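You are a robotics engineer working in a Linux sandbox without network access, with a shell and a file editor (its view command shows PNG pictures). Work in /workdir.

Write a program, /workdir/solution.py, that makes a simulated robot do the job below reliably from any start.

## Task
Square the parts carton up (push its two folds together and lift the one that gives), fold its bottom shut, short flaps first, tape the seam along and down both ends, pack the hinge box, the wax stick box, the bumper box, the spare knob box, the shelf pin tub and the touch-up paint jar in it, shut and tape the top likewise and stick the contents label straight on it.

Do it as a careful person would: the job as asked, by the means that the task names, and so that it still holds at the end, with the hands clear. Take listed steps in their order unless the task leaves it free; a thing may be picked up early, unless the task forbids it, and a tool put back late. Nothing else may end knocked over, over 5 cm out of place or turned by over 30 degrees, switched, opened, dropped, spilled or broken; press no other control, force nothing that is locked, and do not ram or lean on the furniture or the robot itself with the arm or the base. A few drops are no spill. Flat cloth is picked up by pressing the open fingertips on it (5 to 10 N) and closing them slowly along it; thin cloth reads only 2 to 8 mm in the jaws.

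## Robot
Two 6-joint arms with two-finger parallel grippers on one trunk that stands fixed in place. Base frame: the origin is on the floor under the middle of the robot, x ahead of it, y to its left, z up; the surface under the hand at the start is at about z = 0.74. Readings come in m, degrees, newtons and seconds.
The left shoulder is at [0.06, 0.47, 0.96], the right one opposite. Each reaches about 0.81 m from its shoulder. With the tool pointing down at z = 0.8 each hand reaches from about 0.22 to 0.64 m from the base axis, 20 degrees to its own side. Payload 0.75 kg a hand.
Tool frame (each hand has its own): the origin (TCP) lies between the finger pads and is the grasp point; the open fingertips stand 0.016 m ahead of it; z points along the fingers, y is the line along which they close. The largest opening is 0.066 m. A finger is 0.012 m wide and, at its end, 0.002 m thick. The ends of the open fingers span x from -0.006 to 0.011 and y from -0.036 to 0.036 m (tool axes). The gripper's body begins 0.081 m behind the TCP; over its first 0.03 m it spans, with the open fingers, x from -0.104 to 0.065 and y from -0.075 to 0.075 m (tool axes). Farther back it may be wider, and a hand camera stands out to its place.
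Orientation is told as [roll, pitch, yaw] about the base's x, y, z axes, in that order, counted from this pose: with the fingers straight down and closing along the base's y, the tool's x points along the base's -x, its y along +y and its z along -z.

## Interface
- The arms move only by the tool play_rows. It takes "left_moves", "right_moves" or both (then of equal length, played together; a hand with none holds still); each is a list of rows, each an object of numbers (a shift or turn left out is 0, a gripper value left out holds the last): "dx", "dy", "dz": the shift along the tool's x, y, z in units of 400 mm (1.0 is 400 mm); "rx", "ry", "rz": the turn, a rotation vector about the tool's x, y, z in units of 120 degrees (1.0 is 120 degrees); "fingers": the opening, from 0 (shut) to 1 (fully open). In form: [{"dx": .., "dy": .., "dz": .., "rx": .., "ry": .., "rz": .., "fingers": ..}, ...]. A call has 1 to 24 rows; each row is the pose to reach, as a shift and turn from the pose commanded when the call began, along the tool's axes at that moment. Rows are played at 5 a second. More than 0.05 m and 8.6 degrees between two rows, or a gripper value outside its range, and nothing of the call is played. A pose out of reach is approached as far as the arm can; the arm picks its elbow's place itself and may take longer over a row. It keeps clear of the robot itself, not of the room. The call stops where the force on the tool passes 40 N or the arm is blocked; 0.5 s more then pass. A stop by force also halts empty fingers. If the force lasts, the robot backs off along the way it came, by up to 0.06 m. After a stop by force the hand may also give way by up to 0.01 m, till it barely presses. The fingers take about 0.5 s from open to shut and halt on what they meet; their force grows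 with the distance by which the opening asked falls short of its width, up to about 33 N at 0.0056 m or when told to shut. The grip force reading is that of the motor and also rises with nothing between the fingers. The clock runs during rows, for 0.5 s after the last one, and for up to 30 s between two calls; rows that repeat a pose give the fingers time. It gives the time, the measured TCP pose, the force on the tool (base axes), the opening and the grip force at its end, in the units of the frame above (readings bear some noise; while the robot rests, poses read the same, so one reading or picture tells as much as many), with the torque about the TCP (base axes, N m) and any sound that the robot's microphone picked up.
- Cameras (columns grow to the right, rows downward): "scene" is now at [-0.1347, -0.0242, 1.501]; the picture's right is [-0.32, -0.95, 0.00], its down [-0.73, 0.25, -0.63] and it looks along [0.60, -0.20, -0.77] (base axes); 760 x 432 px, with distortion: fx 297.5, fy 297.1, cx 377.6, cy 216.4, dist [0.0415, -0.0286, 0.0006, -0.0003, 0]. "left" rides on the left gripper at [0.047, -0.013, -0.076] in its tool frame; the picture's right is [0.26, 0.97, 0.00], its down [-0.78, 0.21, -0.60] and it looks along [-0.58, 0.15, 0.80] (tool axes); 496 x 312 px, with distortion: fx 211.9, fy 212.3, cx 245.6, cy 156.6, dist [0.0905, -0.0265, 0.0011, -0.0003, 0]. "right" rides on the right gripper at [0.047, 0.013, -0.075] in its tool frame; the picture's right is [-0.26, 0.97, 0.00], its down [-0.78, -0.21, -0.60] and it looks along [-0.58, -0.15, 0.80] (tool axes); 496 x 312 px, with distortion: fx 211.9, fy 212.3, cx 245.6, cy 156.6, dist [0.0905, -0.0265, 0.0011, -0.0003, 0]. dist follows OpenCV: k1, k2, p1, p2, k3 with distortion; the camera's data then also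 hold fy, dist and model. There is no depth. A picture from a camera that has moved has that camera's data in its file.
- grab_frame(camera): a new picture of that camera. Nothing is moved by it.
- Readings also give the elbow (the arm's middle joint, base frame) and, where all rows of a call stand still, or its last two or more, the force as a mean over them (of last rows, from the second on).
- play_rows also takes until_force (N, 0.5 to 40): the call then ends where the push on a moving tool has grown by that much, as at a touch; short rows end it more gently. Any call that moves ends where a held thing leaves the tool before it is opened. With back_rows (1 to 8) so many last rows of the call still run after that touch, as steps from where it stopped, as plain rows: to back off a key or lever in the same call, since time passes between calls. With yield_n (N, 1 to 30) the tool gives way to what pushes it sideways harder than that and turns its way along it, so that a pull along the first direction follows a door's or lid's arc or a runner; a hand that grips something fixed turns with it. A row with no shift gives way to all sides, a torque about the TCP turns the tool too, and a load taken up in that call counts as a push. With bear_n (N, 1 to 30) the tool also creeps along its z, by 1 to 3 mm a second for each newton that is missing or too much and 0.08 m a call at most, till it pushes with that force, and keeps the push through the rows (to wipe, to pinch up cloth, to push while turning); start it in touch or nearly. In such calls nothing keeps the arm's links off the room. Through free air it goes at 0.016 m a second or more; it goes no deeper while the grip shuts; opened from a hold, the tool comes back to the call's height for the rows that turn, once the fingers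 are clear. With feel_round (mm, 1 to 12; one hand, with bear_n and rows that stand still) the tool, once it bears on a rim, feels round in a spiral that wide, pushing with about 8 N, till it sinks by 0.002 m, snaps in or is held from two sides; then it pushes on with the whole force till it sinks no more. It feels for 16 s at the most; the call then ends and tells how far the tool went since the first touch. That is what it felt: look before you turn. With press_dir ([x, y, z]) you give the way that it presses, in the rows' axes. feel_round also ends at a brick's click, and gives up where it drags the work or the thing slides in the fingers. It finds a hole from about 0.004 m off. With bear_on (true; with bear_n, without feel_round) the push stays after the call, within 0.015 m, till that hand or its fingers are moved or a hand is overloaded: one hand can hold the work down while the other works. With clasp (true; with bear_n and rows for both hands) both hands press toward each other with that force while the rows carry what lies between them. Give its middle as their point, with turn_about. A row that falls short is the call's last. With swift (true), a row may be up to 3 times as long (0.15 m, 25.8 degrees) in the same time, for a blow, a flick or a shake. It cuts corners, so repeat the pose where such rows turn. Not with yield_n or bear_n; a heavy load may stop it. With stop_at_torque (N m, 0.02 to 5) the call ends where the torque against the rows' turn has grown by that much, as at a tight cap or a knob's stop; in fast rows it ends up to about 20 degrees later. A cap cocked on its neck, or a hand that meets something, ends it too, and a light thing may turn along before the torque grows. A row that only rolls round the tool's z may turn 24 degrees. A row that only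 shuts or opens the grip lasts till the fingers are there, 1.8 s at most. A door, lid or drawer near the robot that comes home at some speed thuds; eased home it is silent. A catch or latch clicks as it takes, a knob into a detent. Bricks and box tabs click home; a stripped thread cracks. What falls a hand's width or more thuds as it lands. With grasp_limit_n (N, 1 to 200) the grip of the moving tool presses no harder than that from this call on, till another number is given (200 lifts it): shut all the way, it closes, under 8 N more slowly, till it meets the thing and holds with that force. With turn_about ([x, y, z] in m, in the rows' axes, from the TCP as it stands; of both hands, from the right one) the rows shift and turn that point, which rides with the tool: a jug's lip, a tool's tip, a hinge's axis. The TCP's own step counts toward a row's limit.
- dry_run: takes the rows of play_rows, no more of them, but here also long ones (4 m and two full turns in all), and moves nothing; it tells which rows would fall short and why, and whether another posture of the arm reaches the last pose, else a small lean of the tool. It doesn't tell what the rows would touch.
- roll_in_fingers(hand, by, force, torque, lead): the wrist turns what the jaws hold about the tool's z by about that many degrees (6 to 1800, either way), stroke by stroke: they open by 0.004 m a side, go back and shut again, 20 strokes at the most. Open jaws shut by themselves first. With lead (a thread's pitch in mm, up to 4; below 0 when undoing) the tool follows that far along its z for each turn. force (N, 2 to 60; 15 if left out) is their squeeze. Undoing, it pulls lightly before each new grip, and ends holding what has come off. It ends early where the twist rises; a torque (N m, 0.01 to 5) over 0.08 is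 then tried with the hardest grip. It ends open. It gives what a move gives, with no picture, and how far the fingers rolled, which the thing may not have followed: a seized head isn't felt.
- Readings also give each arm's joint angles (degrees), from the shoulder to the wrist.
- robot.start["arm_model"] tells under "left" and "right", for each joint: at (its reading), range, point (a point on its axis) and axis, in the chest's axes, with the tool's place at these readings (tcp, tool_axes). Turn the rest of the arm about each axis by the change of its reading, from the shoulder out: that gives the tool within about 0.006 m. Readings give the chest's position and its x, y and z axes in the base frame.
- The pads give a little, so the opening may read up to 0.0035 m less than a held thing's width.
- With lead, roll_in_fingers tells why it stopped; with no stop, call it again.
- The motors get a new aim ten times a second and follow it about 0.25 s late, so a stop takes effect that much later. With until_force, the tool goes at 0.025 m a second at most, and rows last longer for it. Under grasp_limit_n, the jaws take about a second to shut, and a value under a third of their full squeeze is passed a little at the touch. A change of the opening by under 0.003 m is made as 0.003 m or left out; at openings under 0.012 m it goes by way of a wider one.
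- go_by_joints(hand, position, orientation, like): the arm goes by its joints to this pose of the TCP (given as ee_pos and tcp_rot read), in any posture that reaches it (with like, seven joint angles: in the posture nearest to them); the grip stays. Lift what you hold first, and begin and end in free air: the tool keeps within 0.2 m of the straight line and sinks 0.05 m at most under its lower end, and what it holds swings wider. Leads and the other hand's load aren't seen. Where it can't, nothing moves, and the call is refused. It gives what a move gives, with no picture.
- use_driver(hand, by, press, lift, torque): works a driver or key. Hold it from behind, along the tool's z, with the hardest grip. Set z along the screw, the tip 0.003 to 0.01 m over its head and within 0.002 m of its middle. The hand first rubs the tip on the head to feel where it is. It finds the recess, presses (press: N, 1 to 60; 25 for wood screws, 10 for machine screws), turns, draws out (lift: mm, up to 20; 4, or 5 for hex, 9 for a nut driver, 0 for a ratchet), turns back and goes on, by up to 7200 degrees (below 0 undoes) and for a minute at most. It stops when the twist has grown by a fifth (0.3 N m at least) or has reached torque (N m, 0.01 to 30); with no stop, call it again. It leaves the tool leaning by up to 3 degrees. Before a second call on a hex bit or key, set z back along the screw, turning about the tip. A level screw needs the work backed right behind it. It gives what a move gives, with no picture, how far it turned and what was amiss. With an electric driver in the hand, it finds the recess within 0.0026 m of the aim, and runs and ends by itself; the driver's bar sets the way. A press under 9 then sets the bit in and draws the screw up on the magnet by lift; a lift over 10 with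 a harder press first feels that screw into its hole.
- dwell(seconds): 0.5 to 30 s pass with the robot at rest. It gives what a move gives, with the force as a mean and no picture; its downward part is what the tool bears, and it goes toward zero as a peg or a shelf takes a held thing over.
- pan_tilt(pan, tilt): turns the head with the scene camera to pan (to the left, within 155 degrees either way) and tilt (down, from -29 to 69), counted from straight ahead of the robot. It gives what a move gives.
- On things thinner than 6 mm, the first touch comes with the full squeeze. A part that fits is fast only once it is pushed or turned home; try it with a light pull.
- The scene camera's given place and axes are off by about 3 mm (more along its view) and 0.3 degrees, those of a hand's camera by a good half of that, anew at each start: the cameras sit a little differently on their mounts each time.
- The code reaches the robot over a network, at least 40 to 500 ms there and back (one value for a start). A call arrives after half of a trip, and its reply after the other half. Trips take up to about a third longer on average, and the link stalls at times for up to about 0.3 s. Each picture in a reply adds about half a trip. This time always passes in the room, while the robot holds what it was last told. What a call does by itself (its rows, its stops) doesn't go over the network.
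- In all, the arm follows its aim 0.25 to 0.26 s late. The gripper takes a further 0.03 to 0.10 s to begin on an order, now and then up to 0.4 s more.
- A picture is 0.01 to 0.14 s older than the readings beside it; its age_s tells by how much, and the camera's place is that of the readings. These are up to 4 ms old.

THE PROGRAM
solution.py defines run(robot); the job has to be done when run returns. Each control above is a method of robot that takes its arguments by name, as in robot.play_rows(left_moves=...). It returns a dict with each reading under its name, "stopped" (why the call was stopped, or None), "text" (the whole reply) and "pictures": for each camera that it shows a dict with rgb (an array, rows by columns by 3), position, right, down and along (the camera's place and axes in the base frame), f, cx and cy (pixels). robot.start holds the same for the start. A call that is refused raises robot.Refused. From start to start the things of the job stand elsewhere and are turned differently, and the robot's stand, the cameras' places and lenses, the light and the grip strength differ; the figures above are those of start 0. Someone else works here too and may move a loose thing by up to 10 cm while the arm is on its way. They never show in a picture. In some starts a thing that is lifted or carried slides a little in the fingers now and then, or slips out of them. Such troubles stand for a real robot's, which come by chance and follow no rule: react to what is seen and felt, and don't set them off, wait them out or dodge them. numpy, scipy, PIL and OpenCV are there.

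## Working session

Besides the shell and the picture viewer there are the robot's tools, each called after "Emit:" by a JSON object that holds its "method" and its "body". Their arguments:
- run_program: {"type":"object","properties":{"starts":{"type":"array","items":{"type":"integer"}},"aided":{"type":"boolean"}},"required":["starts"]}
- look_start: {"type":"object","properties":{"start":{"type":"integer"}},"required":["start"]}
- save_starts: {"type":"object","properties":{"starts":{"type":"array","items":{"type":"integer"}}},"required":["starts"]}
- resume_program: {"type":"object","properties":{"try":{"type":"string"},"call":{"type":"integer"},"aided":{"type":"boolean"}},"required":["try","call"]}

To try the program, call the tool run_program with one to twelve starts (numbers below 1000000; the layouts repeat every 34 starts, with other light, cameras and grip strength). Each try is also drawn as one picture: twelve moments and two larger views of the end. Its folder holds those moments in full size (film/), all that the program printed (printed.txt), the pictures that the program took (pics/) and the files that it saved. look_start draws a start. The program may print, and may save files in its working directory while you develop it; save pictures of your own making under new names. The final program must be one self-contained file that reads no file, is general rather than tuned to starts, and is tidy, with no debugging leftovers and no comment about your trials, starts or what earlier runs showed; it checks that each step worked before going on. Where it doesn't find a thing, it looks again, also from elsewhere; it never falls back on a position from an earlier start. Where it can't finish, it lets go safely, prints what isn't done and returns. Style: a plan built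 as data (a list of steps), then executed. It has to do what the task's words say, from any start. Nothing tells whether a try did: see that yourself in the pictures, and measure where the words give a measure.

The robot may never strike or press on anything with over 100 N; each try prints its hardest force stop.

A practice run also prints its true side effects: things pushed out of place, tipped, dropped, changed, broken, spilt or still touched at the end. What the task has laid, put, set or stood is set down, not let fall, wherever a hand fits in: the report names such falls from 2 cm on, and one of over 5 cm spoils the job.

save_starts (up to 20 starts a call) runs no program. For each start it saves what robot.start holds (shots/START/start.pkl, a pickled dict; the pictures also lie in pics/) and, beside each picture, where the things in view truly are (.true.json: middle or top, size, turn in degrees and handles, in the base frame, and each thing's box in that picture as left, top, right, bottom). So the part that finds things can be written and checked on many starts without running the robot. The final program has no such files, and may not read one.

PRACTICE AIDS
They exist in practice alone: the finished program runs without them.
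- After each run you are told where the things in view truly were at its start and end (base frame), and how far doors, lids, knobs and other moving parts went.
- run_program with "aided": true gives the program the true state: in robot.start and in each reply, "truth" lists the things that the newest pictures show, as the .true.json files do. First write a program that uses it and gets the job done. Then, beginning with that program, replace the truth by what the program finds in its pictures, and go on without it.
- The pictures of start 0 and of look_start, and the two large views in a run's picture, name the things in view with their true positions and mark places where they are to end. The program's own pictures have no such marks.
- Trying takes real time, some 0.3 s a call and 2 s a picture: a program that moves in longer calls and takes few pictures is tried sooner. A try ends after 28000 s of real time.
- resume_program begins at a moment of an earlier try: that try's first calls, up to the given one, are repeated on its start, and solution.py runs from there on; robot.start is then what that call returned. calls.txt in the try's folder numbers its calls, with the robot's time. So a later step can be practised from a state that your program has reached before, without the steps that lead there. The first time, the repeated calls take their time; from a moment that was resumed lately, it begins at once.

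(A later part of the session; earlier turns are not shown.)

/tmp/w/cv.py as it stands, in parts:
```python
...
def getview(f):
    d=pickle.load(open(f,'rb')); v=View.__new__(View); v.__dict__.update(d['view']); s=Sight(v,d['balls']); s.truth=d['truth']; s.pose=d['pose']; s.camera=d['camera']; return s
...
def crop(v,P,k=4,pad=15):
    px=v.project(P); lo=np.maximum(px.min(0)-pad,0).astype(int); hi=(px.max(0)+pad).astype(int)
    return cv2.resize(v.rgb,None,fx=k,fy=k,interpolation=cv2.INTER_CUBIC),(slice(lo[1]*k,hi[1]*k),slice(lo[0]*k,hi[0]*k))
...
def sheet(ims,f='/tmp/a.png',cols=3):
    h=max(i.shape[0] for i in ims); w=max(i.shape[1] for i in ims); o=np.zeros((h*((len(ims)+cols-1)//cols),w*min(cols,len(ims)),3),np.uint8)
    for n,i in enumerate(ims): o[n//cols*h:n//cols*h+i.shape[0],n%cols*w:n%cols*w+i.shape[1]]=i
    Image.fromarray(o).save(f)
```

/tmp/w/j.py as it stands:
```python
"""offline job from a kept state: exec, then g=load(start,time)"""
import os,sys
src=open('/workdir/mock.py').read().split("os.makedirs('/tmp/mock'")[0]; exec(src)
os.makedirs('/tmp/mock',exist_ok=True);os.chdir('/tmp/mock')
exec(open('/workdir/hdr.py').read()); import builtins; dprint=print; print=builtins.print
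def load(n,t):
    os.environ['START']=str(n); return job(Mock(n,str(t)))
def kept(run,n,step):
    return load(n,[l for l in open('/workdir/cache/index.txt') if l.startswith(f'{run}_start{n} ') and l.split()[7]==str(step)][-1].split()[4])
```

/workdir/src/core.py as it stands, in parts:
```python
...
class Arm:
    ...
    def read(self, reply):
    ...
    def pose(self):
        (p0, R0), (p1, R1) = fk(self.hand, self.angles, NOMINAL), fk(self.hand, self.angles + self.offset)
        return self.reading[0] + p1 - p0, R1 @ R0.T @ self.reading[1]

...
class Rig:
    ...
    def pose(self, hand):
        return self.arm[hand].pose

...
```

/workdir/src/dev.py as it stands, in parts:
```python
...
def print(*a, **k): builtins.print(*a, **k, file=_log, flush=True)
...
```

```bash
cd /workdir && awk '/^== 14 /,/^FAILED/' runs/088_start51/log.txt | grep -v -E "see (carton|hinge|wax|bumper|spare|shelf|touch)" | cut -c1-170 | head -95
```

```text
== 14 pack the wax stick box t=1237 real 1207
#574 pick l p[0.365 0.683 0.759] e[ 0. -1. -1.] dq[-0.2  0.1  0.  -0.1 -0.  -0.2] F[-0. -1. -1.] o0.052
  width 0.0269
#583 in l p[0.354 0.039 0.815] e[ 1. -1.  0.] dq[ 0.   0.2 -0.4  0.  -0.   0.1] F[ 3. -5.  0.] o0.0269
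#584 in l p[0.354 0.04  0.777] e[0. 0. 1.] dq[ 0.1 -0.2  0.2 -0.  -0.2 -0.1] F[ 0.  0. -0.] o0.0269
#585 at l p[0.351 0.053 0.766] e[-0.  0. -0.] dq[ 0.   0.1 -0.1 -0.   0.1  0.2] F[-0.  1.  1.] o0.0269
  inside 0.6470588235294118
   IN wax stick box du65 da2 yaw3 tilt3 [ 4. 30.]
KEEP 14 pack the wax stick box time 1291.1 n 591
== 15 pack the bumper box t=1291 real 1245
#602 pick l p[0.326 0.5   0.76 ] e[1. 1. 0.] dq[-0.1 -0.1 -0.1 -0.4  0.2 -0.2] F[-2.  2. -2.] o0.06
  width 0.0382
#615 in l p[ 0.371 -0.06   0.817] e[-1.  0.  1.] dq[-0.1 -0.3  0.2  0.1 -0.1 -0.1] F[-5.  4. -0.] o0.0382
#617 in l p[ 0.37  -0.061  0.778] e[ 1. -0.  2.] dq[ 0.1 -0.2  0.  -0.1  0.  -0.1] F[-3.  2. -2.] o0.0382
#618 at l p[ 0.373 -0.075  0.768] e[ 1. -0.  2.] dq[-0.  -0.2 -0.   0.6  0.  -0.9] F[-3.  4. -1.] o0.0382
  inside 0.972972972972973
   IN bumper box du-2 da1 yaw-1 tilt0 [ 7. 27.]
KEEP 15 pack the bumper box time 1354.9 n 624
== 16 pack the hinge box t=1355 real 1292
#632 pick l p[0.402 0.404 0.764] e[ 1.  0. -1.] dq[ 0.   0.3 -0.3  0.5  0.1 -0.6] F[-2.  1. -0.] o0.066
  width 0.0435
#641 in l p[ 0.342 -0.011  0.827] e[ 1. -0.  1.] dq[ 0.   0.1 -0.4  0.1  0.2  0. ] F[-5.  7. -3.] o0.0435
#643 in l p[ 0.331 -0.014  0.787] e[ 1. -1.  1.] dq[-0.   0.  -0.3  0.1  0.2 -0.6] F[ 3. -2. -1.] o0.0435
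#645 at l p[ 0.332 -0.016  0.784] e[ 1. -3.  8.] dq[-0.  -0.6 -0.3 -0.2  0.2 -0.3] F[-3.  5.  9.] o0.0435
  inside 0.8837209302325582
   IN hinge box du-1 da3 yaw2 tilt3 [ 4. 48.]
KEEP 16 pack the hinge box time 1406.5 n 651
== 17 pack the touch-up paint jar t=1406 real 1330
#659 pick l p[0.406 0.595 0.766] e[ 0. -0. -1.] dq[ 0.   0.3 -0.2 -0.2  0.1  0.5] F[0. 0. 1.] o0.061
  width 0.0384
#667 in l p[0.38  0.021 0.827] e[-0. -0.  0.] dq[ 0.  -0.1  0.2 -0.1 -0.2  0. ] F[  6. -10.  -0.] o0.0384
#670 in l p[0.393 0.018 0.797] e[ 2. -5. 11.] dq[-0.  -0.9 -0.4  0.1 -0.2 -0. ] F[-3.  5. 12.] o0.0384
#672 at l p[0.395 0.025 0.779] e[5. 2. 3.] dq[ 0.5 -0.3 -0.1  0.3  0.  -0.2] F[ 6. -3. 11.] o0.0384
  inside 0.95
   IN touch-up paint jar du2 da-3 yaw14 tilt5 [ 3. 50.]
KEEP 17 pack the touch-up paint jar time 1461.4 n 678
== 18 pack the shelf pin tub t=1461 real 1372
#687 pick l p[0.46  0.317 0.76 ] e[1. 2. 0.] dq[ 0.2  0.  -0.1  0.1  0.1 -0.1] F[1. 1. 0.] o0.061
  width 0.0382
#698 in l p[ 0.395 -0.042  0.817] e[ 0.  1. -4.] dq[ 0.   0.2  0.3  0.4 -0.4 -0.4] F[  6. -10.  -2.] o0.0389
#701 in l p[ 0.406 -0.042  0.782] e[ 1. -1.  2.] dq[ 0.1 -0.2 -0.  -0.2 -0.1  0.2] F[-3.  8.  1.] o0.0389
#703 at l p[ 0.404 -0.03   0.782] e[ 2. -5. 12.] dq[-0.1 -0.9 -0.2  0.6 -0.1 -0.7] F[-2.  2. 11.] o0.0389
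  inside 0.75
   IN shelf pin tub du7 da-4 yaw-86 tilt0 [ 7. 41.]
KEEP 18 pack the shelf pin tub time 1522.5 n 709
== 19 pack the spare knob box t=1522 real 1410
#718 pick l p[0.342 0.314 0.764] e[ 2. -1. -1.] dq[-0.   0.3 -0.4  0.2  0.1 -0.4] F[ 6. -2. -2.] o0.0619
  width 0.0409
#729 in l p[ 0.34  -0.011  0.832] e[-0.  0.  1.] dq[ 0.  -0.2  0.1 -0.   0.1 -0.1] F[-6.  7. -0.] o0.0409
#732 in l p[ 0.33  -0.014  0.826] e[ 1. -0.  0.] dq[ 0.   0.1 -0.3  0.2  0.1  0.1] F[  8. -10.  -2.] o0.0409
#734 at l p[ 0.33  -0.014  0.818] e[ 0. -0.  2.] dq[-0.  -0.3  0.   0.1  0.  -0.1] F[ 2. -1. -0.] o0.0409
  inside 0.9166666666666666
   IN spare knob box du-4 da3 yaw1 tilt3 [44. 87.]
KEEP 19 pack the spare knob box time 1583.0 n 740
== 20 fold the top shut, short flaps first t=1583 real 1452
  best 0.0118 57
  goal [ 0.39  -0.14   0.792] -64
#753  l p[0.326 0.13  0.813] e[ 0. -2. -0.] dq[-0.2 -0.1 -0.4  0.1  0.6 -0.3] F[-4. 13. -5.] o0.0
#753  r p[ 0.396 -0.139  0.821] e[ 2.  3. -0.] dq[ 0.3  0.2 -0.4  0.6 -0.2  0.3] F[  7. -11.  -0.] o0.0559
#753  C[0.446, 0.016, 0.792] y-75 t90 lb=90 rb=90 lw=91 rw=91 
   box c[ 0.365 -0.003  0.816] u[ 0.26 -0.97 -0.03] a[-0.16 -0.07  0.99] th91 n7 res2.0
#755  l p[ 0.326 -0.016  0.845] e[-2. -4. -1.] dq[-0.4  0.2 -0.5 -0.   0.5 -0.1] F[-10.  16.   0.] o0.0
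#755  r p[ 0.45  -0.265  0.848] e[-2.  1. -5.] dq[ 0.2  0.6  0.1 -0.  -0.2 -0. ] F[  5. -13.  -2.] o0.0559
   box c[ 0.393 -0.136  0.82 ] u[ 0.46 -0.89 -0.04] a[-0.17 -0.13  0.98] th91 n8 res1.9
#774  l p[ 0.345 -0.054  0.914] e[-0.  0. -0.] dq[ 0.   0.1 -0.1 -0.   0.2 -0.3] F[-6. 11. -1.] o0.0
#774  r p[ 0.44  -0.234  0.914] e[-1. -3. -0.] dq[-0.3 -0.3  0.5  0.1  0.  -0.2] F[-2. -6. -0.] o0.0
#774  C[0.471, -0.102, 0.793] y-63 t90 lb=90 rb=90 rt=25 lt=30 rw=91 lw=91 
#775  l p[ 0.359 -0.084  0.871] e[ 1. -2.  2.] dq[-0.   0.2 -0.7  0.1  0.2 -0.2] F[ 3. -5.  4.] o0.0
#775  r p[ 0.425 -0.2    0.872] e[-3.  3.  3.] dq[ 0.4 -0.3  0.1  0.3  0.2  0.4] F[5. 3. 5.] o0.0
#775  C[0.471, -0.101, 0.792] y-63 t90 rb=90 lb=90 rt=77 lt=77 rw=91 lw=91 
#776  l p[ 0.349 -0.064  0.821] e[ 1. -3.  3.] dq[ 0.   0.1 -0.6 -0.4  0.2  0.4] F[ 1. -3.  1.] o0.0
#776  r p[ 0.434 -0.214  0.827] e[-3.  9.  9.] dq[ 0.9 -1.1  0.2  1.   0.3  0.1] F[-2.  6.  8.] o0.0
#776  C[0.471, -0.101, 0.792] y-63 t90 lb=90 rb=90 bb=90 lt=139 rt=132 lw=91 rw=91 
#777  C[0.471, -0.102, 0.792] y-63 t90 lb=90 rb=90 bb=90 lt=139 rt=132 lw=91 rw=91 
#792  l p[ 0.445 -0.043  0.91 ] e[24. 15. -4.] dq[ 2.3  0.5 -0.4  0.8  0.7 -0.3] F[10. 11.  1.] o0.0
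#792  r p[ 0.295 -0.12   0.913] e[-12.   3.  -3.] dq[ 1.5 -0.2  0.4  1.1  0.5  0.2] F[-19.  -9.   7.] o0.0
#792  C[0.474, -0.1, 0.792] y-64 t90 bb=90 fb=90 bt=20 ft=10 lt=85 rt=80 lw=91 
Trouble: the long flaps jam
#810  l p[ 0.349 -0.05   0.917] e[-0. -1.  3.] dq[-0.2 -0.3 -0.   0.3 -0.1 -0.4] F[0. 0. 1.] o0.0
#810  r p[ 0.436 -0.223  0.911] e[-5.  5. -3.] dq[ 0.7  0.3  0.4  0.5  0.  -0. ] F[ 1.  1. -0.] o0.0
#810  C[0.471, -0.099, 0.792] y-63 t90 rb=90 lb=90 rt=80 lt=84 bt=6 rw=91 lw=91 
#811  l p[ 0.36  -0.076  0.868] e[-3.  0. -1.] dq[-0.2 -0.1  0.2  0.1  0.2  0.1] F[-4.  5. -2.] o0.0
#811  r p[ 0.425 -0.201  0.866] e[-3. -0. -3.] dq[ 0.2  0.2  0.3 -0.2  0.1 -0. ] F[ 2. -0.  0.] o0.0
#811  C[0.471, -0.099, 0.792] y-63 t90 rb=90 lb=90 rt=83 lt=84 bt=6 rw=91 lw=91 
#812  l p[ 0.354 -0.058  0.822] e[ 1. -2.  4.] dq[ 0.  -0.2 -0.2 -0.2  0.1  0.2] F[ 5. -7.  1.] o0.0
#812  r p[ 0.432 -0.21   0.826] e[-5. 10.  8.] dq[ 1.2 -0.9  0.3  0.9  0.2  0.2] F[-6.  7.  6.] o0.0
#812  C[0.471, -0.099, 0.792] y-63 t90 lb=90 rb=90 fb=90 bb=90 rt=132 lt=139 lw=91 rw=91 
#813  C[0.471, -0.099, 0.792] y-63 t90 lb=90 rb=90 fb=90 bb=90 lt=139 rt=132 lw=91 rw=91 
#830  l p[ 0.447 -0.039  0.91 ] e[23. 15. -3.] dq[2.2 0.3 0.  0.6 0.9 0.2] F[12.  7.  0.] o0.0
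#830  r p[ 0.298 -0.117  0.913] e[-12.   2.  -3.] dq[ 1.5 -0.3  0.5  1.3  0.5 -0.2] F[-20.  -9.   6.] o0.0
#830  C[0.477, -0.098, 0.792] y-65 t90 bb=90 bt=20 ft=10 lt=85 rt=80 lw=91 
Trouble: the long flaps jam
#846  l p[ 0.354 -0.046  0.911] e[ 0. -1. -3.] dq[-0.1  0.3 -0.   0.2 -0.4 -0.5] F[-4.  9. -2.] o0.0
#846  r p[ 0.438 -0.22   0.912] e[-4.  5. -3.] dq[ 0.6  0.1  0.4  0.5 -0.3 -0.3] F[-1. -0. -1.] o0.0
#846  C[0.474, -0.097, 0.792] y-64 t90 rb=90 rt=80 lt=85 bt=7 rw=91 lw=91 
```

```bash
cd /workdir && awk '/^== 14 /,/^== 15/' runs/088_start51/log.txt | cut -c1-170; grep "wax" runs/088_start51/log.txt | cut -c1-100 | tail -22; ls runs/088_start51/views | awk '$1>"0560" && $1<"0595"' | paste -sd' '; grep -h -A3 "pack the wax" runs/08[78]_start*/log.txt | grep -c . ; grep -h "IN wax" runs/08[78]_start*/log.txt; grep -h "IN shelf" runs/08[78]_start*/log.txt;  grep -h "IN touch" runs/08[78]_start*/log.txt
```

```text
== 14 pack the wax stick box t=1237 real 1207
#566 see carton at [ 0.36  -0.003] -76.4 sh 3 fl [ 2. -0.] err [-1. -5. -0.] 0.3 sh 1.9 true 0 0 [0.99]
#572 see wax stick box [-1. -1.] -0 [0.96 0.98]
#574 pick l p[0.365 0.683 0.759] e[ 0. -1. -1.] dq[-0.2  0.1  0.  -0.1 -0.  -0.2] F[-0. -1. -1.] o0.052
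  width 0.0269
#577 see carton at [ 0.36  -0.004] -76.2 sh 4 fl [ 2. -0.] err [-1. -5. -0.] 0.2 sh 2.4 true 0 0 1 [0.98]
#580 see carton at [ 0.361 -0.004] -76.0 sh 4 fl [2. 1.] err [ 0. -5. -0.] 0.6 sh 2.4 true 0 0 0 1 [0.99]
#583 in l p[0.354 0.039 0.815] e[ 1. -1.  0.] dq[ 0.   0.2 -0.4  0.  -0.   0.1] F[ 3. -5.  0.] o0.0269
#584 in l p[0.354 0.04  0.777] e[0. 0. 1.] dq[ 0.1 -0.2  0.2 -0.  -0.2 -0.1] F[ 0.  0. -0.] o0.0269
#585 at l p[0.351 0.053 0.766] e[-0.  0. -0.] dq[ 0.   0.1 -0.1 -0.   0.1  0.2] F[-0.  1.  1.] o0.0269
  inside 0.6470588235294118
   IN wax stick box du65 da2 yaw3 tilt3 [ 4. 30.]
KEEP 14 pack the wax stick box time 1291.1 n 591
== 15 pack the bumper box t=1291 real 1245
#67 see wax stick box [ 1. -2.] -1 [ 0.77 -1.  ]
#95 see wax stick box [ 1. -2.] -1 [0.77 0.77]
#110 see wax stick box [ 1. -2.] -1 [0.77 0.77]
#128 see wax stick box [ 1. -2.] -1 [0.73 0.77]
#140 see wax stick box [-1. -2.] -0 [0.76 0.93]
#156 see wax stick box [-1. -2.] 0 [0.77 0.92]
#437 see wax stick box [-1. -3.] -2 [0.51 0.76]
== 14 pack the wax stick box t=1237 real 1207
#572 see wax stick box [-1. -1.] -0 [0.96 0.98]
   IN wax stick box du65 da2 yaw3 tilt3 [ 4. 30.]
KEEP 14 pack the wax stick box time 1291.1 n 591
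0565s.pkl 0566s.pkl 0572l.pkl 0577s.pkl 0580s.pkl 0591l.pkl 0592s.pkl
179
   IN wax stick box du0 da2 yaw-0 tilt0 [ 7. 29.]
   IN wax stick box du-3 da1 yaw0 tilt0 [ 7. 29.]
   IN wax stick box du-2 da1 yaw-1 tilt0 [ 7. 29.]
   IN wax stick box du-2 da-1 yaw-1 tilt0 [ 7. 29.]
   IN wax stick box du0 da1 yaw-0 tilt0 [ 7. 29.]
   IN wax stick box du1 da-1 yaw-0 tilt0 [ 7. 29.]
   IN wax stick box du-2 da-2 yaw-0 tilt0 [ 7. 29.]
   IN wax stick box du-2 da2 yaw1 tilt0 [ 7. 29.]
   IN wax stick box du3 da-1 yaw-0 tilt0 [ 7. 29.]
   IN wax stick box du2 da1 yaw-1 tilt0 [ 7. 29.]
   IN wax stick box du2 da-2 yaw-1 tilt0 [ 7. 29.]
   IN wax stick box du-0 da2 yaw1 tilt0 [ 7. 29.]
   IN wax stick box du-1 da1 yaw0 tilt0 [ 7. 29.]
   IN wax stick box du4 da1 yaw0 tilt0 [ 7. 29.]
   IN wax stick box du-2 da-1 yaw-0 tilt0 [ 7. 29.]
   IN wax stick box du-0 da1 yaw1 tilt0 [ 7. 29.]
   IN wax stick box du65 da2 yaw3 tilt3 [ 4. 30.]
   IN wax stick box du-2 da0 yaw-0 tilt0 [ 7. 29.]
   IN shelf pin tub du-2 da-2 yaw-2 tilt8 [ 3. 43.]
   IN shelf pin tub du-2 da-1 yaw-78 tilt8 [ 3. 44.]
   IN shelf pin tub du-2 da-3 yaw-3 tilt8 [ 3. 43.]
   IN shelf pin tub du-2 da-4 yaw2 tilt9 [ 3. 43.]
   IN shelf pin tub du0 da-1 yaw-44 tilt9 [ 2. 45.]
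   IN shelf pin tub du1 da-3 yaw76 tilt9 [ 3. 44.]
   IN shelf pin tub du-2 da-4 yaw38 tilt8 [ 2. 44.]
   IN shelf pin tub du-3 da-0 yaw-9 tilt7 [ 3. 43.]
   IN shelf pin tub du-1 da-4 yaw64 tilt9 [ 2. 44.]
   IN shelf pin tub du-1 da-4 yaw-18 tilt9 [ 3. 44.]
   IN shelf pin tub du1 da-4 yaw-65 tilt10 [ 2. 45.]
   IN shelf pin tub du-2 da-3 yaw69 tilt7 [ 3. 43.]
   IN shelf pin tub du1 da-3 yaw76 tilt8 [ 3. 43.]
   IN shelf pin tub du-0 da-1 yaw-15 tilt6 [ 4. 43.]
   IN shelf pin tub du-1 da-3 yaw1 tilt9 [ 3. 43.]
   IN shelf pin tub du-0 da-1 yaw20 tilt9 [ 3. 44.]
   IN shelf pin tub du7 da-4 yaw-86 tilt0 [ 7. 41.]
   IN shelf pin tub du-2 da-1 yaw48 tilt8 [ 2. 44.]
   IN touch-up paint jar du2 da1 yaw-81 tilt5 [ 3. 49.]
   IN touch-up paint jar du3 da-4 yaw86 tilt5 [ 3. 49.]
   IN touch-up paint jar du5 da-6 yaw69 tilt0 [ 4. 46.]
   IN touch-up paint jar du3 da-4 yaw-39 tilt0 [ 4. 46.]
   IN touch-up paint jar du4 da-0 yaw-41 tilt5 [ 3. 50.]
   IN touch-up paint jar du5 da-2 yaw-88 tilt5 [ 3. 49.]
   IN touch-up paint jar du3 da-2 yaw0 tilt5 [ 3. 49.]
   IN touch-up paint jar du4 da2 yaw30 tilt5 [ 3. 50.]
   IN touch-up paint jar du4 da-7 yaw-27 tilt0 [ 3. 45.]
   IN touch-up paint jar du3 da-7 yaw64 tilt5 [ 3. 50.]
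   IN touch-up paint jar du3 da-7 yaw43 tilt0 [ 4. 46.]
   IN touch-up paint jar du7 da-4 yaw3 tilt0 [ 4. 46.]
   IN touch-up paint jar du6 da-0 yaw84 tilt6 [ 3. 49.]
   IN touch-up paint jar du5 da1 yaw-3 tilt5 [ 3. 49.]
   IN touch-up paint jar du3 da-6 yaw69 tilt0 [ 4. 46.]
   IN touch-up paint jar du5 da-2 yaw-82 tilt0 [ 4. 46.]
   IN touch-up paint jar du2 da-3 yaw14 tilt5 [ 3. 50.]
   IN touch-up paint jar du4 da-5 yaw-14 tilt0 [ 4. 46.]
```

```bash
cd /workdir && cat > /tmp/w/t49.py <<'E'
exec(open('/tmp/w/cv.py').read())
ims=[]
for f in ('0572l','0591l'):
    v=getview(f'/workdir/runs/088_start51/views/{f}.pkl'); ims.append(cv2.resize(v.rgb,None,fx=1.5,fy=1.5,interpolation=cv2.INTER_CUBIC)); print(f,v.truth.get('wax stick box',{}).get('centre'),v.truth.get('wax stick box',{}).get('yaw'))
for f in ('0577s','0580s'):
    v=getview(f'/workdir/runs/088_start51/views/{f}.pkl'); p,T=v.pose['left']
    t=v.truth.get('wax stick box'); print(f,p,t and (T.T@(np.array(t['centre'])-p)).round(3),t and t['tilt'])
    im,sl=crop(v,np.array([p-.07,p+.07]),4,30); ims.append(im[sl])
sheet(ims,cols=2)
E
python3 /tmp/w/t49.py; grep -h -A6 "pack the wax" runs/08[78]_start*/log.txt | grep width | paste -sd' '
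```

```text
0572l [0.343, 0.686, 0.751] 0.0
0591l [0.364, 0.011, 0.757] -73.0
0577s [0.3662 0.6842 0.8179] [-0.046  0.003 -0.002] 0
0580s [0.3516 0.0402 0.9884] [-0.045  0.003 -0.002] 2
  width 0.0309   width 0.0381   width 0.031   width 0.0382   width 0.031   width 0.0386   width 0.0308   width 0.0381   width 0.031   width 0.0385   width 0.0308   width 0.0384   width 0.031   width 0.0386   width 0.0308   width 0.0381   width 0.031   width 0.0383   width 0.031   width 0.0382   width 0.0308   width 0.0381   width 0.031   width 0.038   width 0.0308   width 0.0381   width 0.031   width 0.0382   width 0.031   width 0.0383   width 0.0308   width 0.0381   width 0.0269   width 0.0382   width 0.0   width 0.0384
```

View /tmp/a.png

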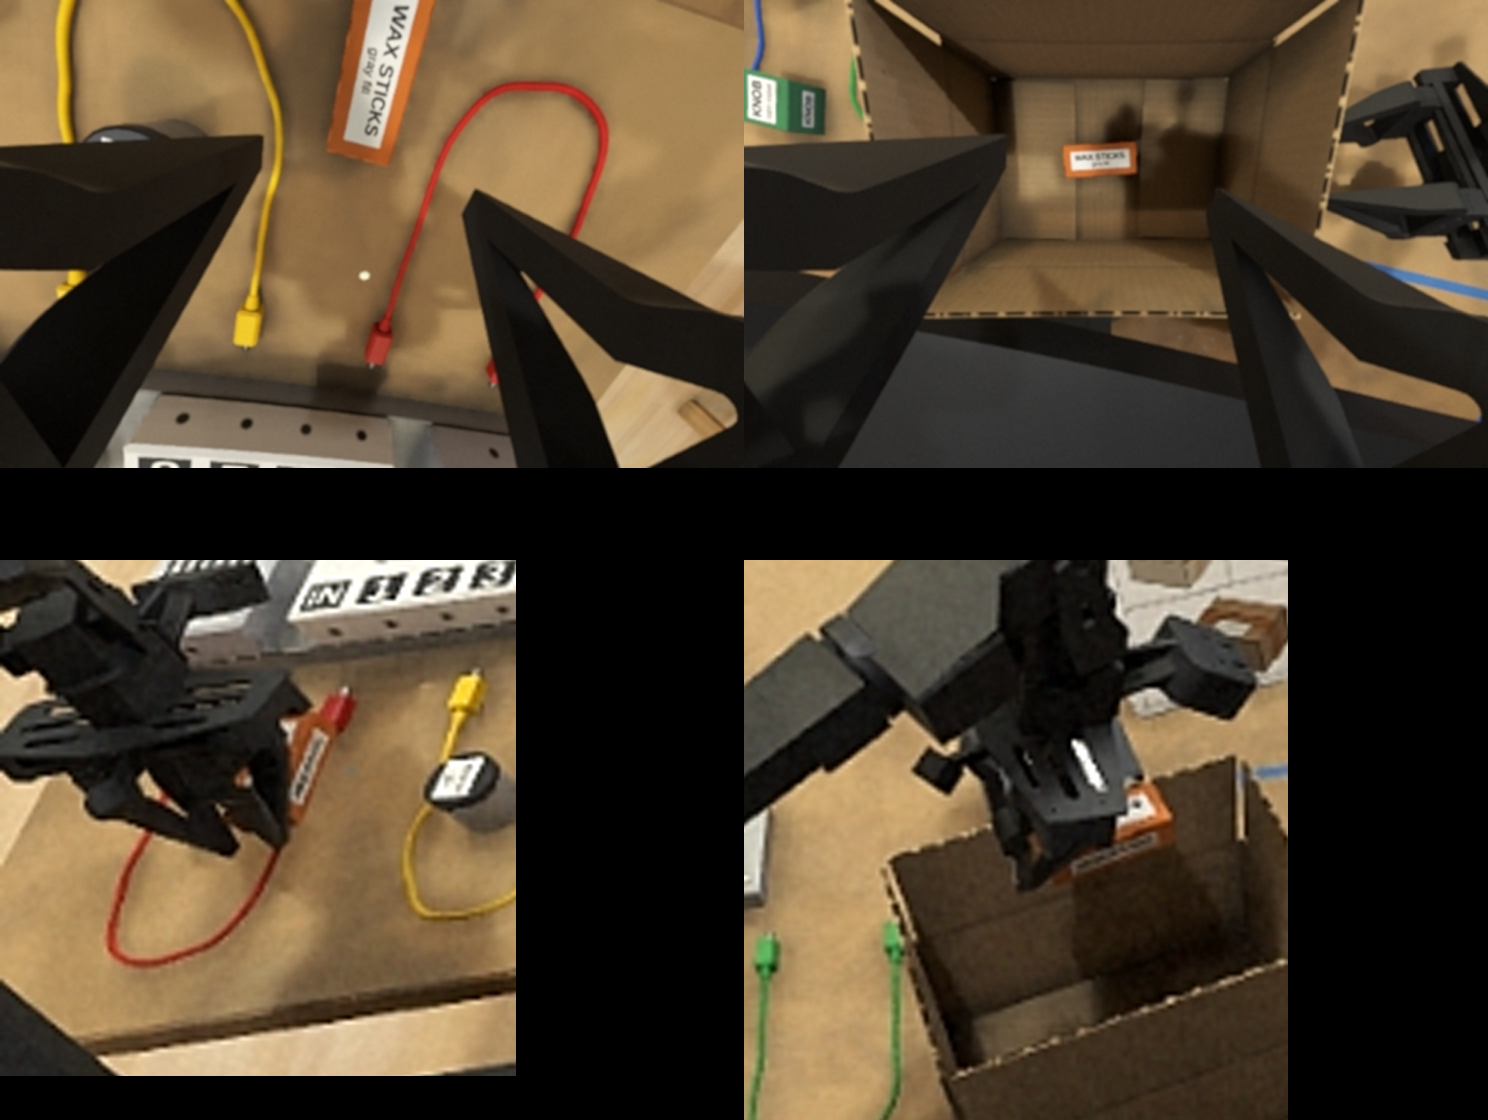

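```bash
cd /workdir && f(){ grep -v -E "see (hinge|wax|bumper|spare|shelf|touch)|!! call|heard: rip|^  tilt" | cut -c1-175; }; sed -n 150,296p runs/088_start37/log.txt | f | head -100
```

```text
#338  r p[ 0.546 -0.579  0.878] e[-3. -1. -8.] dq[-0.1  0.5  0.7  0.   0.3 -0.2] F[-6. -1. -6.] o0.0219
   true   [ 0.0497  0.     -0.0024] [-0.  -3.1 -0. ]
#344 see carton at [ 0.383 -0.122] -64.3 sh 2 fl [88. 50.] err [-1. -2.  1.] -0.1 sh 1.5 true 87 49 48 [0.93]
#346 see carton at [ 0.383 -0.122] -64.2 sh 1 fl [90. 50.] err [-1. -2.  1.] 0.2 sh 1.0 true 87 87 49 48 [0.88]
#350 press l p[ 0.346 -0.048  0.946] e[-2.  2.  2.] dq[-0.1 -0.6  0.5  0.2  0.3 -0.1] F[ 2. -3. 16.] o0.0649
#350  C[0.304, -0.158, 0.877] y-64 t90 lb=90 fb=90 bb=90 rb=90 lw=90 
#351 see carton at [ 0.382 -0.122] -64.0 sh 2 fl [90. 90.] err [-1. -2.  0.] 0.3 sh 2.1 true 90 90 90 90 [0.86]
INJECT ('start', 1)
  gun grip [-0.0064  0.     -0.005 ] [-0.   8.3 -0. ] 0.27
   true   [-0.0273  0.     -0.0074] [ 0.  -3.4 -0. ]
358 r(135,-2,-157) lean -44 e[-0. -2. -5.] F[ 0. -0. -0.] o0.0285
359 r(127,-1,-160) lean -47 e[10. -3.  9.] F[ 2. -4.  2.] o0.0269
360 r(113,-5,-161) lean -47 e[16. -2. 17.] F[10.  4.  3.] o0.0265
364 r(50,-14,-140) lean -57 e[-17.  -1.  -5.] F[ 3. -1.  8.] o0.0237
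365 r(62,-13,-153) lean -48 e[-24.  -1. -30.] F[ 2.  3. -2.] o0.0262
366 r(128,6,-117) lean -26 e[ -8.   4. -24.] F[ 2.  2. -6.] o0.0253
367 r(133,15,-95) lean 7 e[-11.   5. -24.] F[ 1. -1. -4.] o0.023
370 r(132,15,-96) lean 5 e[ -2.  -1. -12.] F[-0.  4. -3.] o0.0225
371 r(156,8,-79) lean 28 e[ 10.   0. -11.] F[ 8. -1. -7.] o0.0274
#377 press l p[ 0.412 -0.021  0.936] e[ 1.  2. -2.] dq[ 0.2  0.3 -0.1  0.1  0.3 -0.2] F[-2.  0. 13.] o0.0
#377  C[0.265, -0.079, 0.876] y-62 t90 bb=90 rb=90 lb=90 fb=53 lw=90 
  gun grip [ 0.0094  0.     -0.0119] [ 0.  -3.6 -0. ] 0.34
   true   [-0.0455  0.     -0.0075] [ 0.  -7.2  0. ]
380 r(35,23,-19) lean 36 e[ 9.  3. -7.] F[ 7. -2. -3.] o0.0288
381 r(-22,17,13) lean 39 e[ 3. -3. 14.] F[ 6. -3. -3.] o0.0253
382 r(-83,9,13) lean 59 e[ 3. -2. 21.] F[16. -7. -4.] o0.0223
383 r(-77,10,13) lean 75 e[-0. -1. 24.] F[-4.  1.  1.] o0.0223
387 r(-47,11,10) lean 81 e[  6.   6. -16.] F[-6.  2. -4.] o0.0239
388 r(-37,10,11) lean 91 e[ 9.  5. -3.] F[13. -7.  1.] o0.0262
389 r(-37,11,11) lean 85 e[  3.   2. -12.] F[ 9. -4. -3.] o0.0281
390 r(-21,9,11) lean 69 e[  1.   2. -11.] F[-5.  3.  0.] o0.0283
391 r(-16,9,12) lean 58 e[-1.  1. -9.] F[-1. -0. -1.] o0.0283
392 r(-28,8,11) lean 44 e[ -1.   2. -10.] F[ 1.  0. -4.] o0.0281
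393 r(-63,6,12) lean 28 e[ -3.   3. -11.] F[-4.  1. -0.] o0.0258
   >> 397 ['heard: thud', 'stopped in row 5 (right hand): the held thing left the tool; the commanded pose is now the measured one']
Trouble: something slipped out of the right hand
  fallen 0.99 [(0, 92, 0.9), (0, 92, 0.9), (0, 92, 0.9), (180, 91, 0.67), (90, 99, 0.66), (90, 99, 0.64)]
#407 see tape gun  [0.99 0.9 ]
#410 see carton at [ 0.333 -0.031] -67.1 sh 3 fl [84. 54.] err [-1. -1.  1.] 0.4 sh 0.8 true 89 [0.88]
#411 see carton at [ 0.333 -0.031] -67.1 sh 3 fl [85. 55.] err [-1. -1.  1.] 0.4 sh 0.7 true 89 [0.87]
  best 0.0149 0
  goal [ 0.378 -0.125  0.877] -64
#412 see carton at [ 0.333 -0.031] -67.0 sh 3 fl [84. 55.] err [-1. -1.  1.] 0.4 sh 0.7 true 89 [0.87]
#417 see carton at [ 0.333 -0.031] -67.1 sh 3 fl [84. 55.] err [-1. -2.  1.] -0.0 sh 0.7 true 89 89 53 43 [0.88]
#422  l p[0.278 0.097 0.874] e[ 0. -2.  1.] dq[-0.3  0.1 -0.4 -0.3 -0.1  0.2] F[-7. 10. -1.] o0.0
#422  r p[ 0.386 -0.16   0.875] e[-2.  1. -1.] dq[ 0.2  0.2  0.1  0.2  0.1 -0.3] F[ 2. -8. -2.] o0.0559
#422  C[0.254, -0.063, 0.876] y-67 t90 lb=87 rb=88 bb=52 fb=43 lw=90 
   box c[ 0.333 -0.029  0.906] u[ 0.39 -0.92  0.01] a[ 0.   -0.01 -1.  ] th90 n9 res2.5
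#424  l p[ 0.317 -0.001  0.909] e[ 1. -3.  3.] dq[ 0.1 -0.  -0.7  0.5  0.4 -0.1] F[-8. 11. -2.] o0.0
#424  r p[ 0.437 -0.252  0.911] e[-3.  0.  2.] dq[ 0.1 -0.6  0.7 -0.  -0.1 -0.3] F[ 3. -9.  1.] o0.0559
   box c[ 0.379 -0.124  0.912] u[ 0.44 -0.9   0.01] a[ 0.01 -0.01 -1.  ] th90 n8 res2.1
#428 see carton at [ 0.379 -0.126] -64.0 sh 2 fl [88. 53.] err [-1. -1.  1.] -0.1 sh 1.5 true 87 88 52 43 [0.93]
#429 see carton at [ 0.379 -0.126] -64.0 sh 2 fl [89. 53.] err [-1. -1.  1.] -0.1 sh 1.5 true 87 88 52 43 [0.94]
#433 see carton at [ 0.38  -0.126] -64.0 sh 2 fl [88. 53.] err [-1. -2.  1.] -0.1 sh 1.5 true 87 88 52 43 [0.94]
  tape [0.0, 0.0, 0.0, 0.0, 0.0, 0.0, 0.0]
Trouble: the tape does not run along the whole seam and down both ends
  fallen 0.99 [(0, 92, 0.6), (0, 91, 0.57), (90, 97, 0.54), (0, 91, 0.52), (90, 98, 0.5), (180, 87, 0.5)]
#443 see tape gun  [0.99 0.57]
  fallen 0.98 [(0, 92, 0.57), (0, 92, 0.57), (0, 92, 0.57), (-90, 111, 0.55), (180, 91, 0.54), (0, -87, 0.52)]
#446 see tape gun  [0.98 0.57]
  fallen 0.98 [(0, 90, 0.59), (0, 92, 0.59), (0, 92, 0.57), (180, 92, 0.52), (180, 91, 0.51), (90, 97, 0.5)]
#449 see tape gun  [0.98 0.61]
#452 see carton at [ 0.379 -0.125] -64.3 sh 2 fl [89. 53.] [0.94]
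#453 see carton at [ 0.379 -0.126] -64.0 sh 2 fl [89. 53.] [0.94]
#454 see carton at [ 0.379 -0.126] -64.0 sh 2 fl [88. 53.] [0.93]
  fallen 0.99 [(0, 92, 0.6), (0, 92, 0.6), (0, 91, 0.5), (0, -89, 0.5), (90, 98, 0.5), (90, 96, 0.5)]
#457 see tape gun  [0.99 0.6 ]
  fallen 0.98 [(0, 92, 0.6), (180, 92, 0.54), (0, -88, 0.5), (-90, 110, 0.5), (90, 98, 0.5), (90, 95, 0.5)]
#460 see tape gun  [0.98 0.6 ]
  fallen 0.98 [(0, 92, 0.61), (0, 92, 0.61), (180, 92, 0.55), (0, 91, 0.53), (180, 93, 0.52), (0, -88, 0.5)]
#463 see tape gun  [0.98 0.61]
  best -0.5 979
Trouble: the tape gun is not back in its place
  fallen 0.99 [(0, 92, 0.6), (0, 92, 0.57), (90, 96, 0.55), (0, 91, 0.52), (90, 97, 0.5), (180, 93, 0.5)]
#469 see tape gun  [0.99 0.57]
  fallen 0.98 [(0, 91, 0.6), (0, 92, 0.57), (180, 92, 0.54), (0, -88, 0.5), (90, 98, 0.5), (90, 98, 0.5)]
#472 see tape gun  [0.98 0.6 ]
  fallen 0.98 [(0, 92, 0.61), (0, 93, 0.59), (180, 92, 0.53), (0, 91, 0.52), (180, 93, 0.52), (0, -88, 0.5)]
#475 see tape gun  [0.98 0.61]
#478 see carton at [ 0.379 -0.125] -64.3 sh 2 fl [89. 53.] [0.96]
#479 see carton at [ 0.379 -0.126] -63.9 sh 2 fl [89. 53.] [0.94]
#480 see carton at [ 0.379 -0.126] -63.9 sh 2 fl [87. 53.] [0.94]
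  fallen 0.98 [(0, 91, 0.57), (0, 93, 0.57), (180, 93, 0.57), (90, 97, 0.56), (90, 97, 0.53), (0, 92, 0.52)]
#483 see tape gun  [0.98 0.57]
  fallen 0.98 [(0, 92, 0.6), (180, 92, 0.52), (0, 87, 0.5), (0, -88, 0.5), (90, 98, 0.5), (90, 98, 0.5)]
#486 see tape gun  [0.98 0.6 ]
  fallen 0.98 [(0, 91, 0.61), (0, 92, 0.61), (0, 92, 0.57), (180, 93, 0.53), (180, 93, 0.52), (90, 98, 0.5)]
#489 see tape gun  [0.98 0.61]
  best -0.5 979
Trouble: the tape gun is not back in its place
  fallen 0.98 [(0, 92, 0.57), (0, 92, 0.57), (90, 98, 0.53), (180, 89, 0.5), (180, 94, 0.48), (90, 97, 0.48)]
#495 see tape gun  [0.98 0.57]
  fallen 0.99 [(0, 92, 0.6), (90, 94, 0.59), (0, 92, 0.57), (180, 91, 0.52), (180, 92, 0.52), (0, -88, 0.5)]
#498 see tape gun  [0.99 0.57]
  fallen 0.97 [(0, 91, 0.61), (0, 92, 0.59), (0, 92, 0.59), (180, 92, 0.55), (180, 92, 0.54), (0, -87, 0.48)]
#501 see tape gun  [0.97 0.53]
Trouble: cannot find the tape gun
#504 see carton at [ 0.379 -0.126] -64.0 sh 2 fl [87. 53.] [0.94]
#505 see carton at [ 0.379 -0.126] -64.0 sh 2 fl [87. 53.] [0.93]
#506 see carton at [ 0.379 -0.126] -63.9 sh 2 fl [87. 53.] [0.93]
```

```bash
cd /workdir && f(){ grep -v -E "see (hinge|wax|bumper|spare|shelf|touch)|!! call|heard: rip|^  tilt" | cut -c1-175; }; sed -n 368,412p runs/088_start43/log.txt | f | head -40; echo ....; sed -n 380,425p runs/088_start45/log.txt | f; tail -12 runs/088_start45/log.txt | f; echo ....;  sed -n 180,215p runs/088_start35/log.txt | f
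```

```text
#705 press l p[ 0.369 -0.053  0.862] e[-1.  1.  3.] dq[ 0.1 -0.6  0.2 -0.3  0.5  0. ] F[ 2. -2. 22.] o0.065
#705  C[0.481, -0.089, 0.792] y-64 t90 lb=90 lt=90 ft=90 bt=90 lw=90 
#706 see carton at [ 0.405 -0.125] -64.0 sh 0 fl [90. 90.] err [ 2.  2. -0.] 0.6 sh 0.7 true 90 90 90 [0.91]
INJECT ('start', 2)
Trouble: something slipped out of the right hand
  fallen 0.85 [(0, 172, 0.87), (0, 172, 0.87), (0, 172, 0.87), (90, 175, 0.46), (90, 175, 0.46), (180, 173, 0.41)]
#716 see tape gun  [0.85 0.87]
#719 see carton at [ 0.405 -0.125] -64.5 sh 1 fl [86. 54.] [0.88]
#720 see carton at [ 0.405 -0.125] -64.5 sh 2 fl [86. 54.] [0.86]
#721 see carton at [ 0.405 -0.124] -64.8 sh 2 fl [89. 54.] [0.89]
  fallen 0.85 [(0, 172, 0.87), (0, 172, 0.87), (0, 172, 0.87), (90, 175, 0.48), (90, 175, 0.46), (-90, 171, 0.4)]
#724 see tape gun  [0.85 0.87]
  best 0.0099 3
  righting [ 0.3815 -0.5958  0.769 ] -0.15482760139695984 0 [ -2. -30.  -8.]
   >> 730 ["right hand out of reach, approached as far as the arm can: row 1 (row 1: the arm can't take that pose from this posture; short by 0.0 m and 4.0 degree"]
  fallen 0.85 [(0, 171, 0.87), (0, 171, 0.87), (0, 171, 0.87), (90, 168, 0.48), (90, 168, 0.48), (-90, 169, 0.43)]
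#735 see tape gun  [0.85 0.87]
  best 0.0099 3
  righting [ 0.3815 -0.5958  0.769 ] -0.15482760139695984 0 [ -2. -30.  -9.]
   >> 743 ["right hand out of reach, approached as far as the arm can: row 1 (row 1: the arm can't take that pose from this posture; short by 0.0 m and 4.0 degree"]
  fallen 0.84 [(0, 166, 0.87), (0, 166, 0.87), (90, 165, 0.48), (-90, 165, 0.42), (180, 169, 0.41), (0, 167, 0.39)]
#748 see tape gun  [0.84 0.87]
  best 0.0099 3
  righting [ 0.3815 -0.5958  0.769 ] -0.15482760139695984 0 [ -4. -30. -13.]
   >> 756 ["right hand out of reach, approached as far as the arm can: row 1 (row 1: the arm can't take that pose from this posture; short by 0.0 m and 4.0 degree"]
  fallen 0.83 [(0, 165, 0.87), (0, 165, 0.84), (0, 165, 0.84), (90, 167, 0.41), (0, -14, 0.39), (180, 167, 0.39)]
#761 see tape gun  [0.83 0.84]
  best 0.0063 78
  righting [ 0.3815 -0.5958  0.769 ] -0.15482760139695984 0 [ -4. -30. -15.]
   >> 768 ['right hand out of reach, approached as far as the arm can: row 1 (row 1: the arm is stretched; short by 0.0 m and 4.0 degrees)']
  fallen 0.85 [(0, 157, 0.84), (0, 157, 0.84), (0, 157, 0.84), (180, 156, 0.39), (180, 156, 0.39), (-90, 162, 0.38)]
#773 see tape gun  [0.85 0.84]
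  best -0.5 979
Trouble: the tape gun is not back in its place
  fallen 0.85 [(0, 157, 0.84), (0, 157, 0.84), (0, 157, 0.84), (180, 157, 0.43), (180, 156, 0.41), (-90, 160, 0.4)]
#774 see tape gun  [0.85 0.84]
#777 see carton at [ 0.388 -0.119] -67.1 sh 2 fl [88. 54.] [0.93]
#778 see carton at [ 0.388 -0.119] -67.0 sh 1 fl [89. 54.] [0.93]
  best 0.0094 185
  goal [ 0.354 -0.17   0.792] -71
....
#694  r p[ 0.495 -0.487  0.879] e[-1. -1. -6.] dq[-0.1  0.7  0.   0.2 -0.3 -0.2] F[ 7.  3. -8.] o0.0216
   true   [0.0541 0.     0.0188] [ 0.   6.5 -0. ]
INJECT ('lift', 2)
   >> 695 ["right hand out of reach, approached as far as the arm can: row 1 (row 1: the arm can't take that pose from this posture; short by 0.0 m and 3.0 degree"]
   >> REFUSED 700 go_by_joints it found no way there; nothing moved [ -3.  11.   0. 114. -50.  -8.  14.] [  3.  16. 111. -49.  13. -28.]
#707 see carton at [ 0.405 -0.14 ] -64.0 sh 1 fl [89. 49.] err [ 0. -1. -0.] 0.0 sh 1.2 true 87 48 48 [0.93]
#709 see carton at [ 0.405 -0.14 ] -63.9 sh 1 fl [90. 49.] err [ 0. -0. -0.] 0.1 sh 0.7 true 87 87 48 48 [0.95]
#712 press l p[ 0.368 -0.066  0.862] e[-2.  2.  3.] dq[-0.1 -0.8  0.8 -0.2  0.1  0.1] F[ 6. -8. 18.] o0.0655
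#712  C[0.483, -0.101, 0.792] y-64 t90 lb=90 fb=90 lt=90 ft=90 bt=90 lw=90 
#713 see carton at [ 0.405 -0.139] -63.7 sh 0 fl [90. 90.] err [-0.  1. -0.] 0.4 sh 0.3 true 90 90 90 [0.94]
  gun grip [0.0327 0.     0.0081] [  0. -55.   0.] 0.78
   true   [0.0305 0.     0.0107] [  0.  -55.6  -0. ]
Trouble: the tape gun has turned in the fingers
  gun grip [0.0277 0.     0.0081] [  0. -70.   0.] 0.59
   true   [0.028  0.     0.0066] [  0.  -70.2   0. ]
   >> 732 ['stopped in row 9 (right hand): the force on the tool passed its limit at 46 N (the readings are from after the stop); the commanded pose is now the me']
#732  r p[ 0.475 -0.509  0.866] e[-0.  0.  0.] dq[0. 0. 0. 0. 0. 0.] F[-10.  -4.   3.] o0.0246
   >> 733 ['stopped in row 5 (right hand): the force on the tool passed its limit at 59 N (the readings are from after the stop); the commanded pose is now the me']
   >> 735 ['stopped in row 6 (right hand): the force on the tool passed its limit at 49 N (the readings are from after the stop); the commanded pose is now the me']
  fallen 0.82 [(-90, -64, 0.72), (-90, -64, 0.7), (180, -55, 0.55), (90, -59, 0.54), (90, -59, 0.54), (90, -60, 0.53)]
#741 see tape gun [-2. -1.] -0 [0.82 0.7 ]
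  fallen 0.82 [(-90, -64, 0.71), (-90, -64, 0.71), (90, -67, 0.6), (90, -67, 0.58), (-90, -64, 0.5), (90, -63, 0.5)]
#744 see tape gun [-2. -1.] -0 [0.82 0.71]
#747 see carton at [ 0.406 -0.139] -64.2 sh 1 fl [90. 54.] [0.95]
#748 see carton at [ 0.406 -0.139] -64.2 sh 1 fl [91. 54.] [0.96]
#749 see carton at [ 0.405 -0.139] -64.2 sh 2 fl [91. 54.] [0.95]
  fallen 0.8 [(-90, -64, 0.72), (-90, -64, 0.72), (-90, -64, 0.72), (90, -67, 0.54), (90, -67, 0.54), (90, -67, 0.54)]
#752 see tape gun [-2. -1.] -0 [0.8 0.7]
  fallen 0.82 [(-90, -64, 0.71), (-90, -64, 0.71), (-90, -64, 0.71), (90, -67, 0.56), (90, -67, 0.56), (90, -67, 0.54)]
#755 see tape gun [-1. -2.] -0 [0.82 0.71]
  best 0.0145 5
  righting [ 0.39   -0.5049  0.8033] 0.0 -28 [ -0.  -0. -64.]
  gun 0.0459
#762  r p[ 0.45  -0.51   0.807] e[ 2. -2.  2.] dq[-0.1 -0.1 -0.6 -0.2  0.2  1.4] F[ 1. -0. -4.] o0.0456
  fallen 0.98 [(0, 29, 1.0), (0, 29, 1.0), (0, 29, 0.98), (90, 38, 0.68), (90, 38, 0.68), (180, 30, 0.62)]
#768 see tape gun [-1.  1.] -1 [0.98 1.  ]
  best 0.0544 5
  righting [ 0.4227 -0.5632  0.769 ] -11.411516206526215 0 [ 0. -0. 29.]
  gun 0.0216
#773  r p[ 0.482 -0.577  0.776] e[ 5. -3.  4.] dq[-0.1 -0.2 -0.8 -0.2  0.3  0.1] F[-6.  1. -3.] o0.0216
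  fallen 0.86 [(0, -11, 1.0), (0, -11, 1.0), (0, -11, 1.0), (-90, 1, 0.73), (-90, 1, 0.58), (0, 170, 0.55)]
#777 see tape gun [1. 0.] -0 [0.86 1.  ]
#778 see tape gun [1. 0.] -0 [0.73 1.  ]
#933 label u2 a47 z3 yaw-0 tilt4 [1. 5.]
KEEP 23 lay the label on time 1739.2 n 933
== 24 press the label on, straight t=1739 real 1747
#939 label u2 a47 z2 yaw-0 tilt0 [1. 2.]
#941 label u2 a47 z2 yaw-0 tilt0 [1. 2.]
#943 label u2 a47 z2 yaw-0 tilt0 [1. 2.]
#945 label u2 a47 z2 yaw-0 tilt0 [1. 2.]
#950 see carton at [ 0.38 -0.09] -66.0 sh 1 fl [90. 90.] [1.]
#950 label u2 a47 z2 yaw0 tilt0 [1. 2.]
#951 see label on the carton  [0.92 1.  ]
  label at [0.0012 0.0468 0.    ] -0.13344037382329077
KEEP 24 press the label on, straight time 1773.2 n 951
....
#445  r p[ 0.429 -0.627  0.881] e[ 0. -1. -4.] dq[-0.2  0.6 -0.2  0.1  0.5 -0.5] F[ 2. -1. -8.] o0.0217
   true   [0.0561 0.     0.0033] [ 0.  -0.5  0. ]
INJECT ('lift', 1)
#451 see carton at [ 0.377 -0.13 ] -62.9 sh 3 fl [88. 49.] err [2. 0. 1.] 0.1 sh 2.2 true 87 47 48 [0.88]
#453 see carton at [ 0.377 -0.13 ] -63.0 sh 2 fl [89. 49.] err [ 3. -0.  1.] 0.2 sh 1.6 true 87 87 47 48 [0.88]
#456 press l p[ 0.341 -0.059  0.945] e[-0. -1.  1.] dq[-0.  -0.  -0.2  0.   0.1  0.2] F[  6. -10.  20.] o0.0651
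#456  C[0.297, -0.169, 0.876] y-63 t90 lb=90 bb=90 fb=90 rb=90 lw=90 
#457 see carton at [ 0.377 -0.13 ] -62.8 sh 3 fl [90. 90.] err [2. 0. 1.] 0.5 sh 2.6 true 90 90 90 90 [0.89]
  gun grip [0.0254 0.     0.0056] [  0.  -25.4  -0. ] 0.71
   true   [ 0.0266  0.     -0.0013] [ -0.  -29.3  -0. ]
Trouble: the tape gun has turned in the fingers
  gun grip [ 0.0273  0.     -0.0027] [  0.  -16.4  -0. ] 0.72
   true   [ 0.0281  0.     -0.001 ] [  0.  -28.9   0. ]
#467  r p[ 0.411 -0.715  0.778] e[ 1. -1.  1.] dq[-0.1 -0.  -0.2  0.   0.   0. ] F[ 3. -1. -2.] o0.0217
  fallen 0.94 [(0, 7, 0.98), (0, 7, 0.98), (0, 7, 0.98), (0, -172, 0.77), (0, -172, 0.77), (0, -172, 0.72)]
#481 see tape gun [3. 1.] -0 [0.94 0.98]
#484 see carton at [ 0.383 -0.116] -68.9 sh 2 fl [90. 55.] [0.94]
#485 see carton at [ 0.384 -0.116] -68.9 sh 2 fl [90. 55.] [0.91]
  best 0.0143 0
  goal [ 0.378 -0.125  0.877] -64
#486 see carton at [ 0.384 -0.116] -68.9 sh 2 fl [90. 55.] [0.93]
#492 see carton at [ 0.384 -0.116] -69.0 sh 2 fl [90. 55.] err [3. 0. 1.] -0.2 sh 1.4 true 88 88 53 53 [0.91]
#495  l p[0.335 0.015 0.873] e[ 2. -1. -0.] dq[ 0.1  0.2 -0.6  0.1  0.4 -0.3] F[-8. 16.  2.] o0.0
#495  r p[ 0.433 -0.249  0.873] e[-1. -1. -3.] dq[-0.1  0.4  0.  -0.2  0.   0. ] F[ 11. -11.  -4.] o0.0556
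#495  C[0.301, -0.148, 0.876] y-69 t90 lb=88 rb=88 bb=52 fb=53 lw=90 
   box c[ 0.382 -0.117  0.907] u[ 0.36 -0.93  0.02] a[ 0.01 -0.02 -1.  ] th90 n8 res2.5
#497  l p[0.318 0.    0.902] e[ 3. -2. -4.] dq[ 0.2  0.8 -0.7  0.3  0.1 -0.3] F[-7. 14. -4.] o0.0
```

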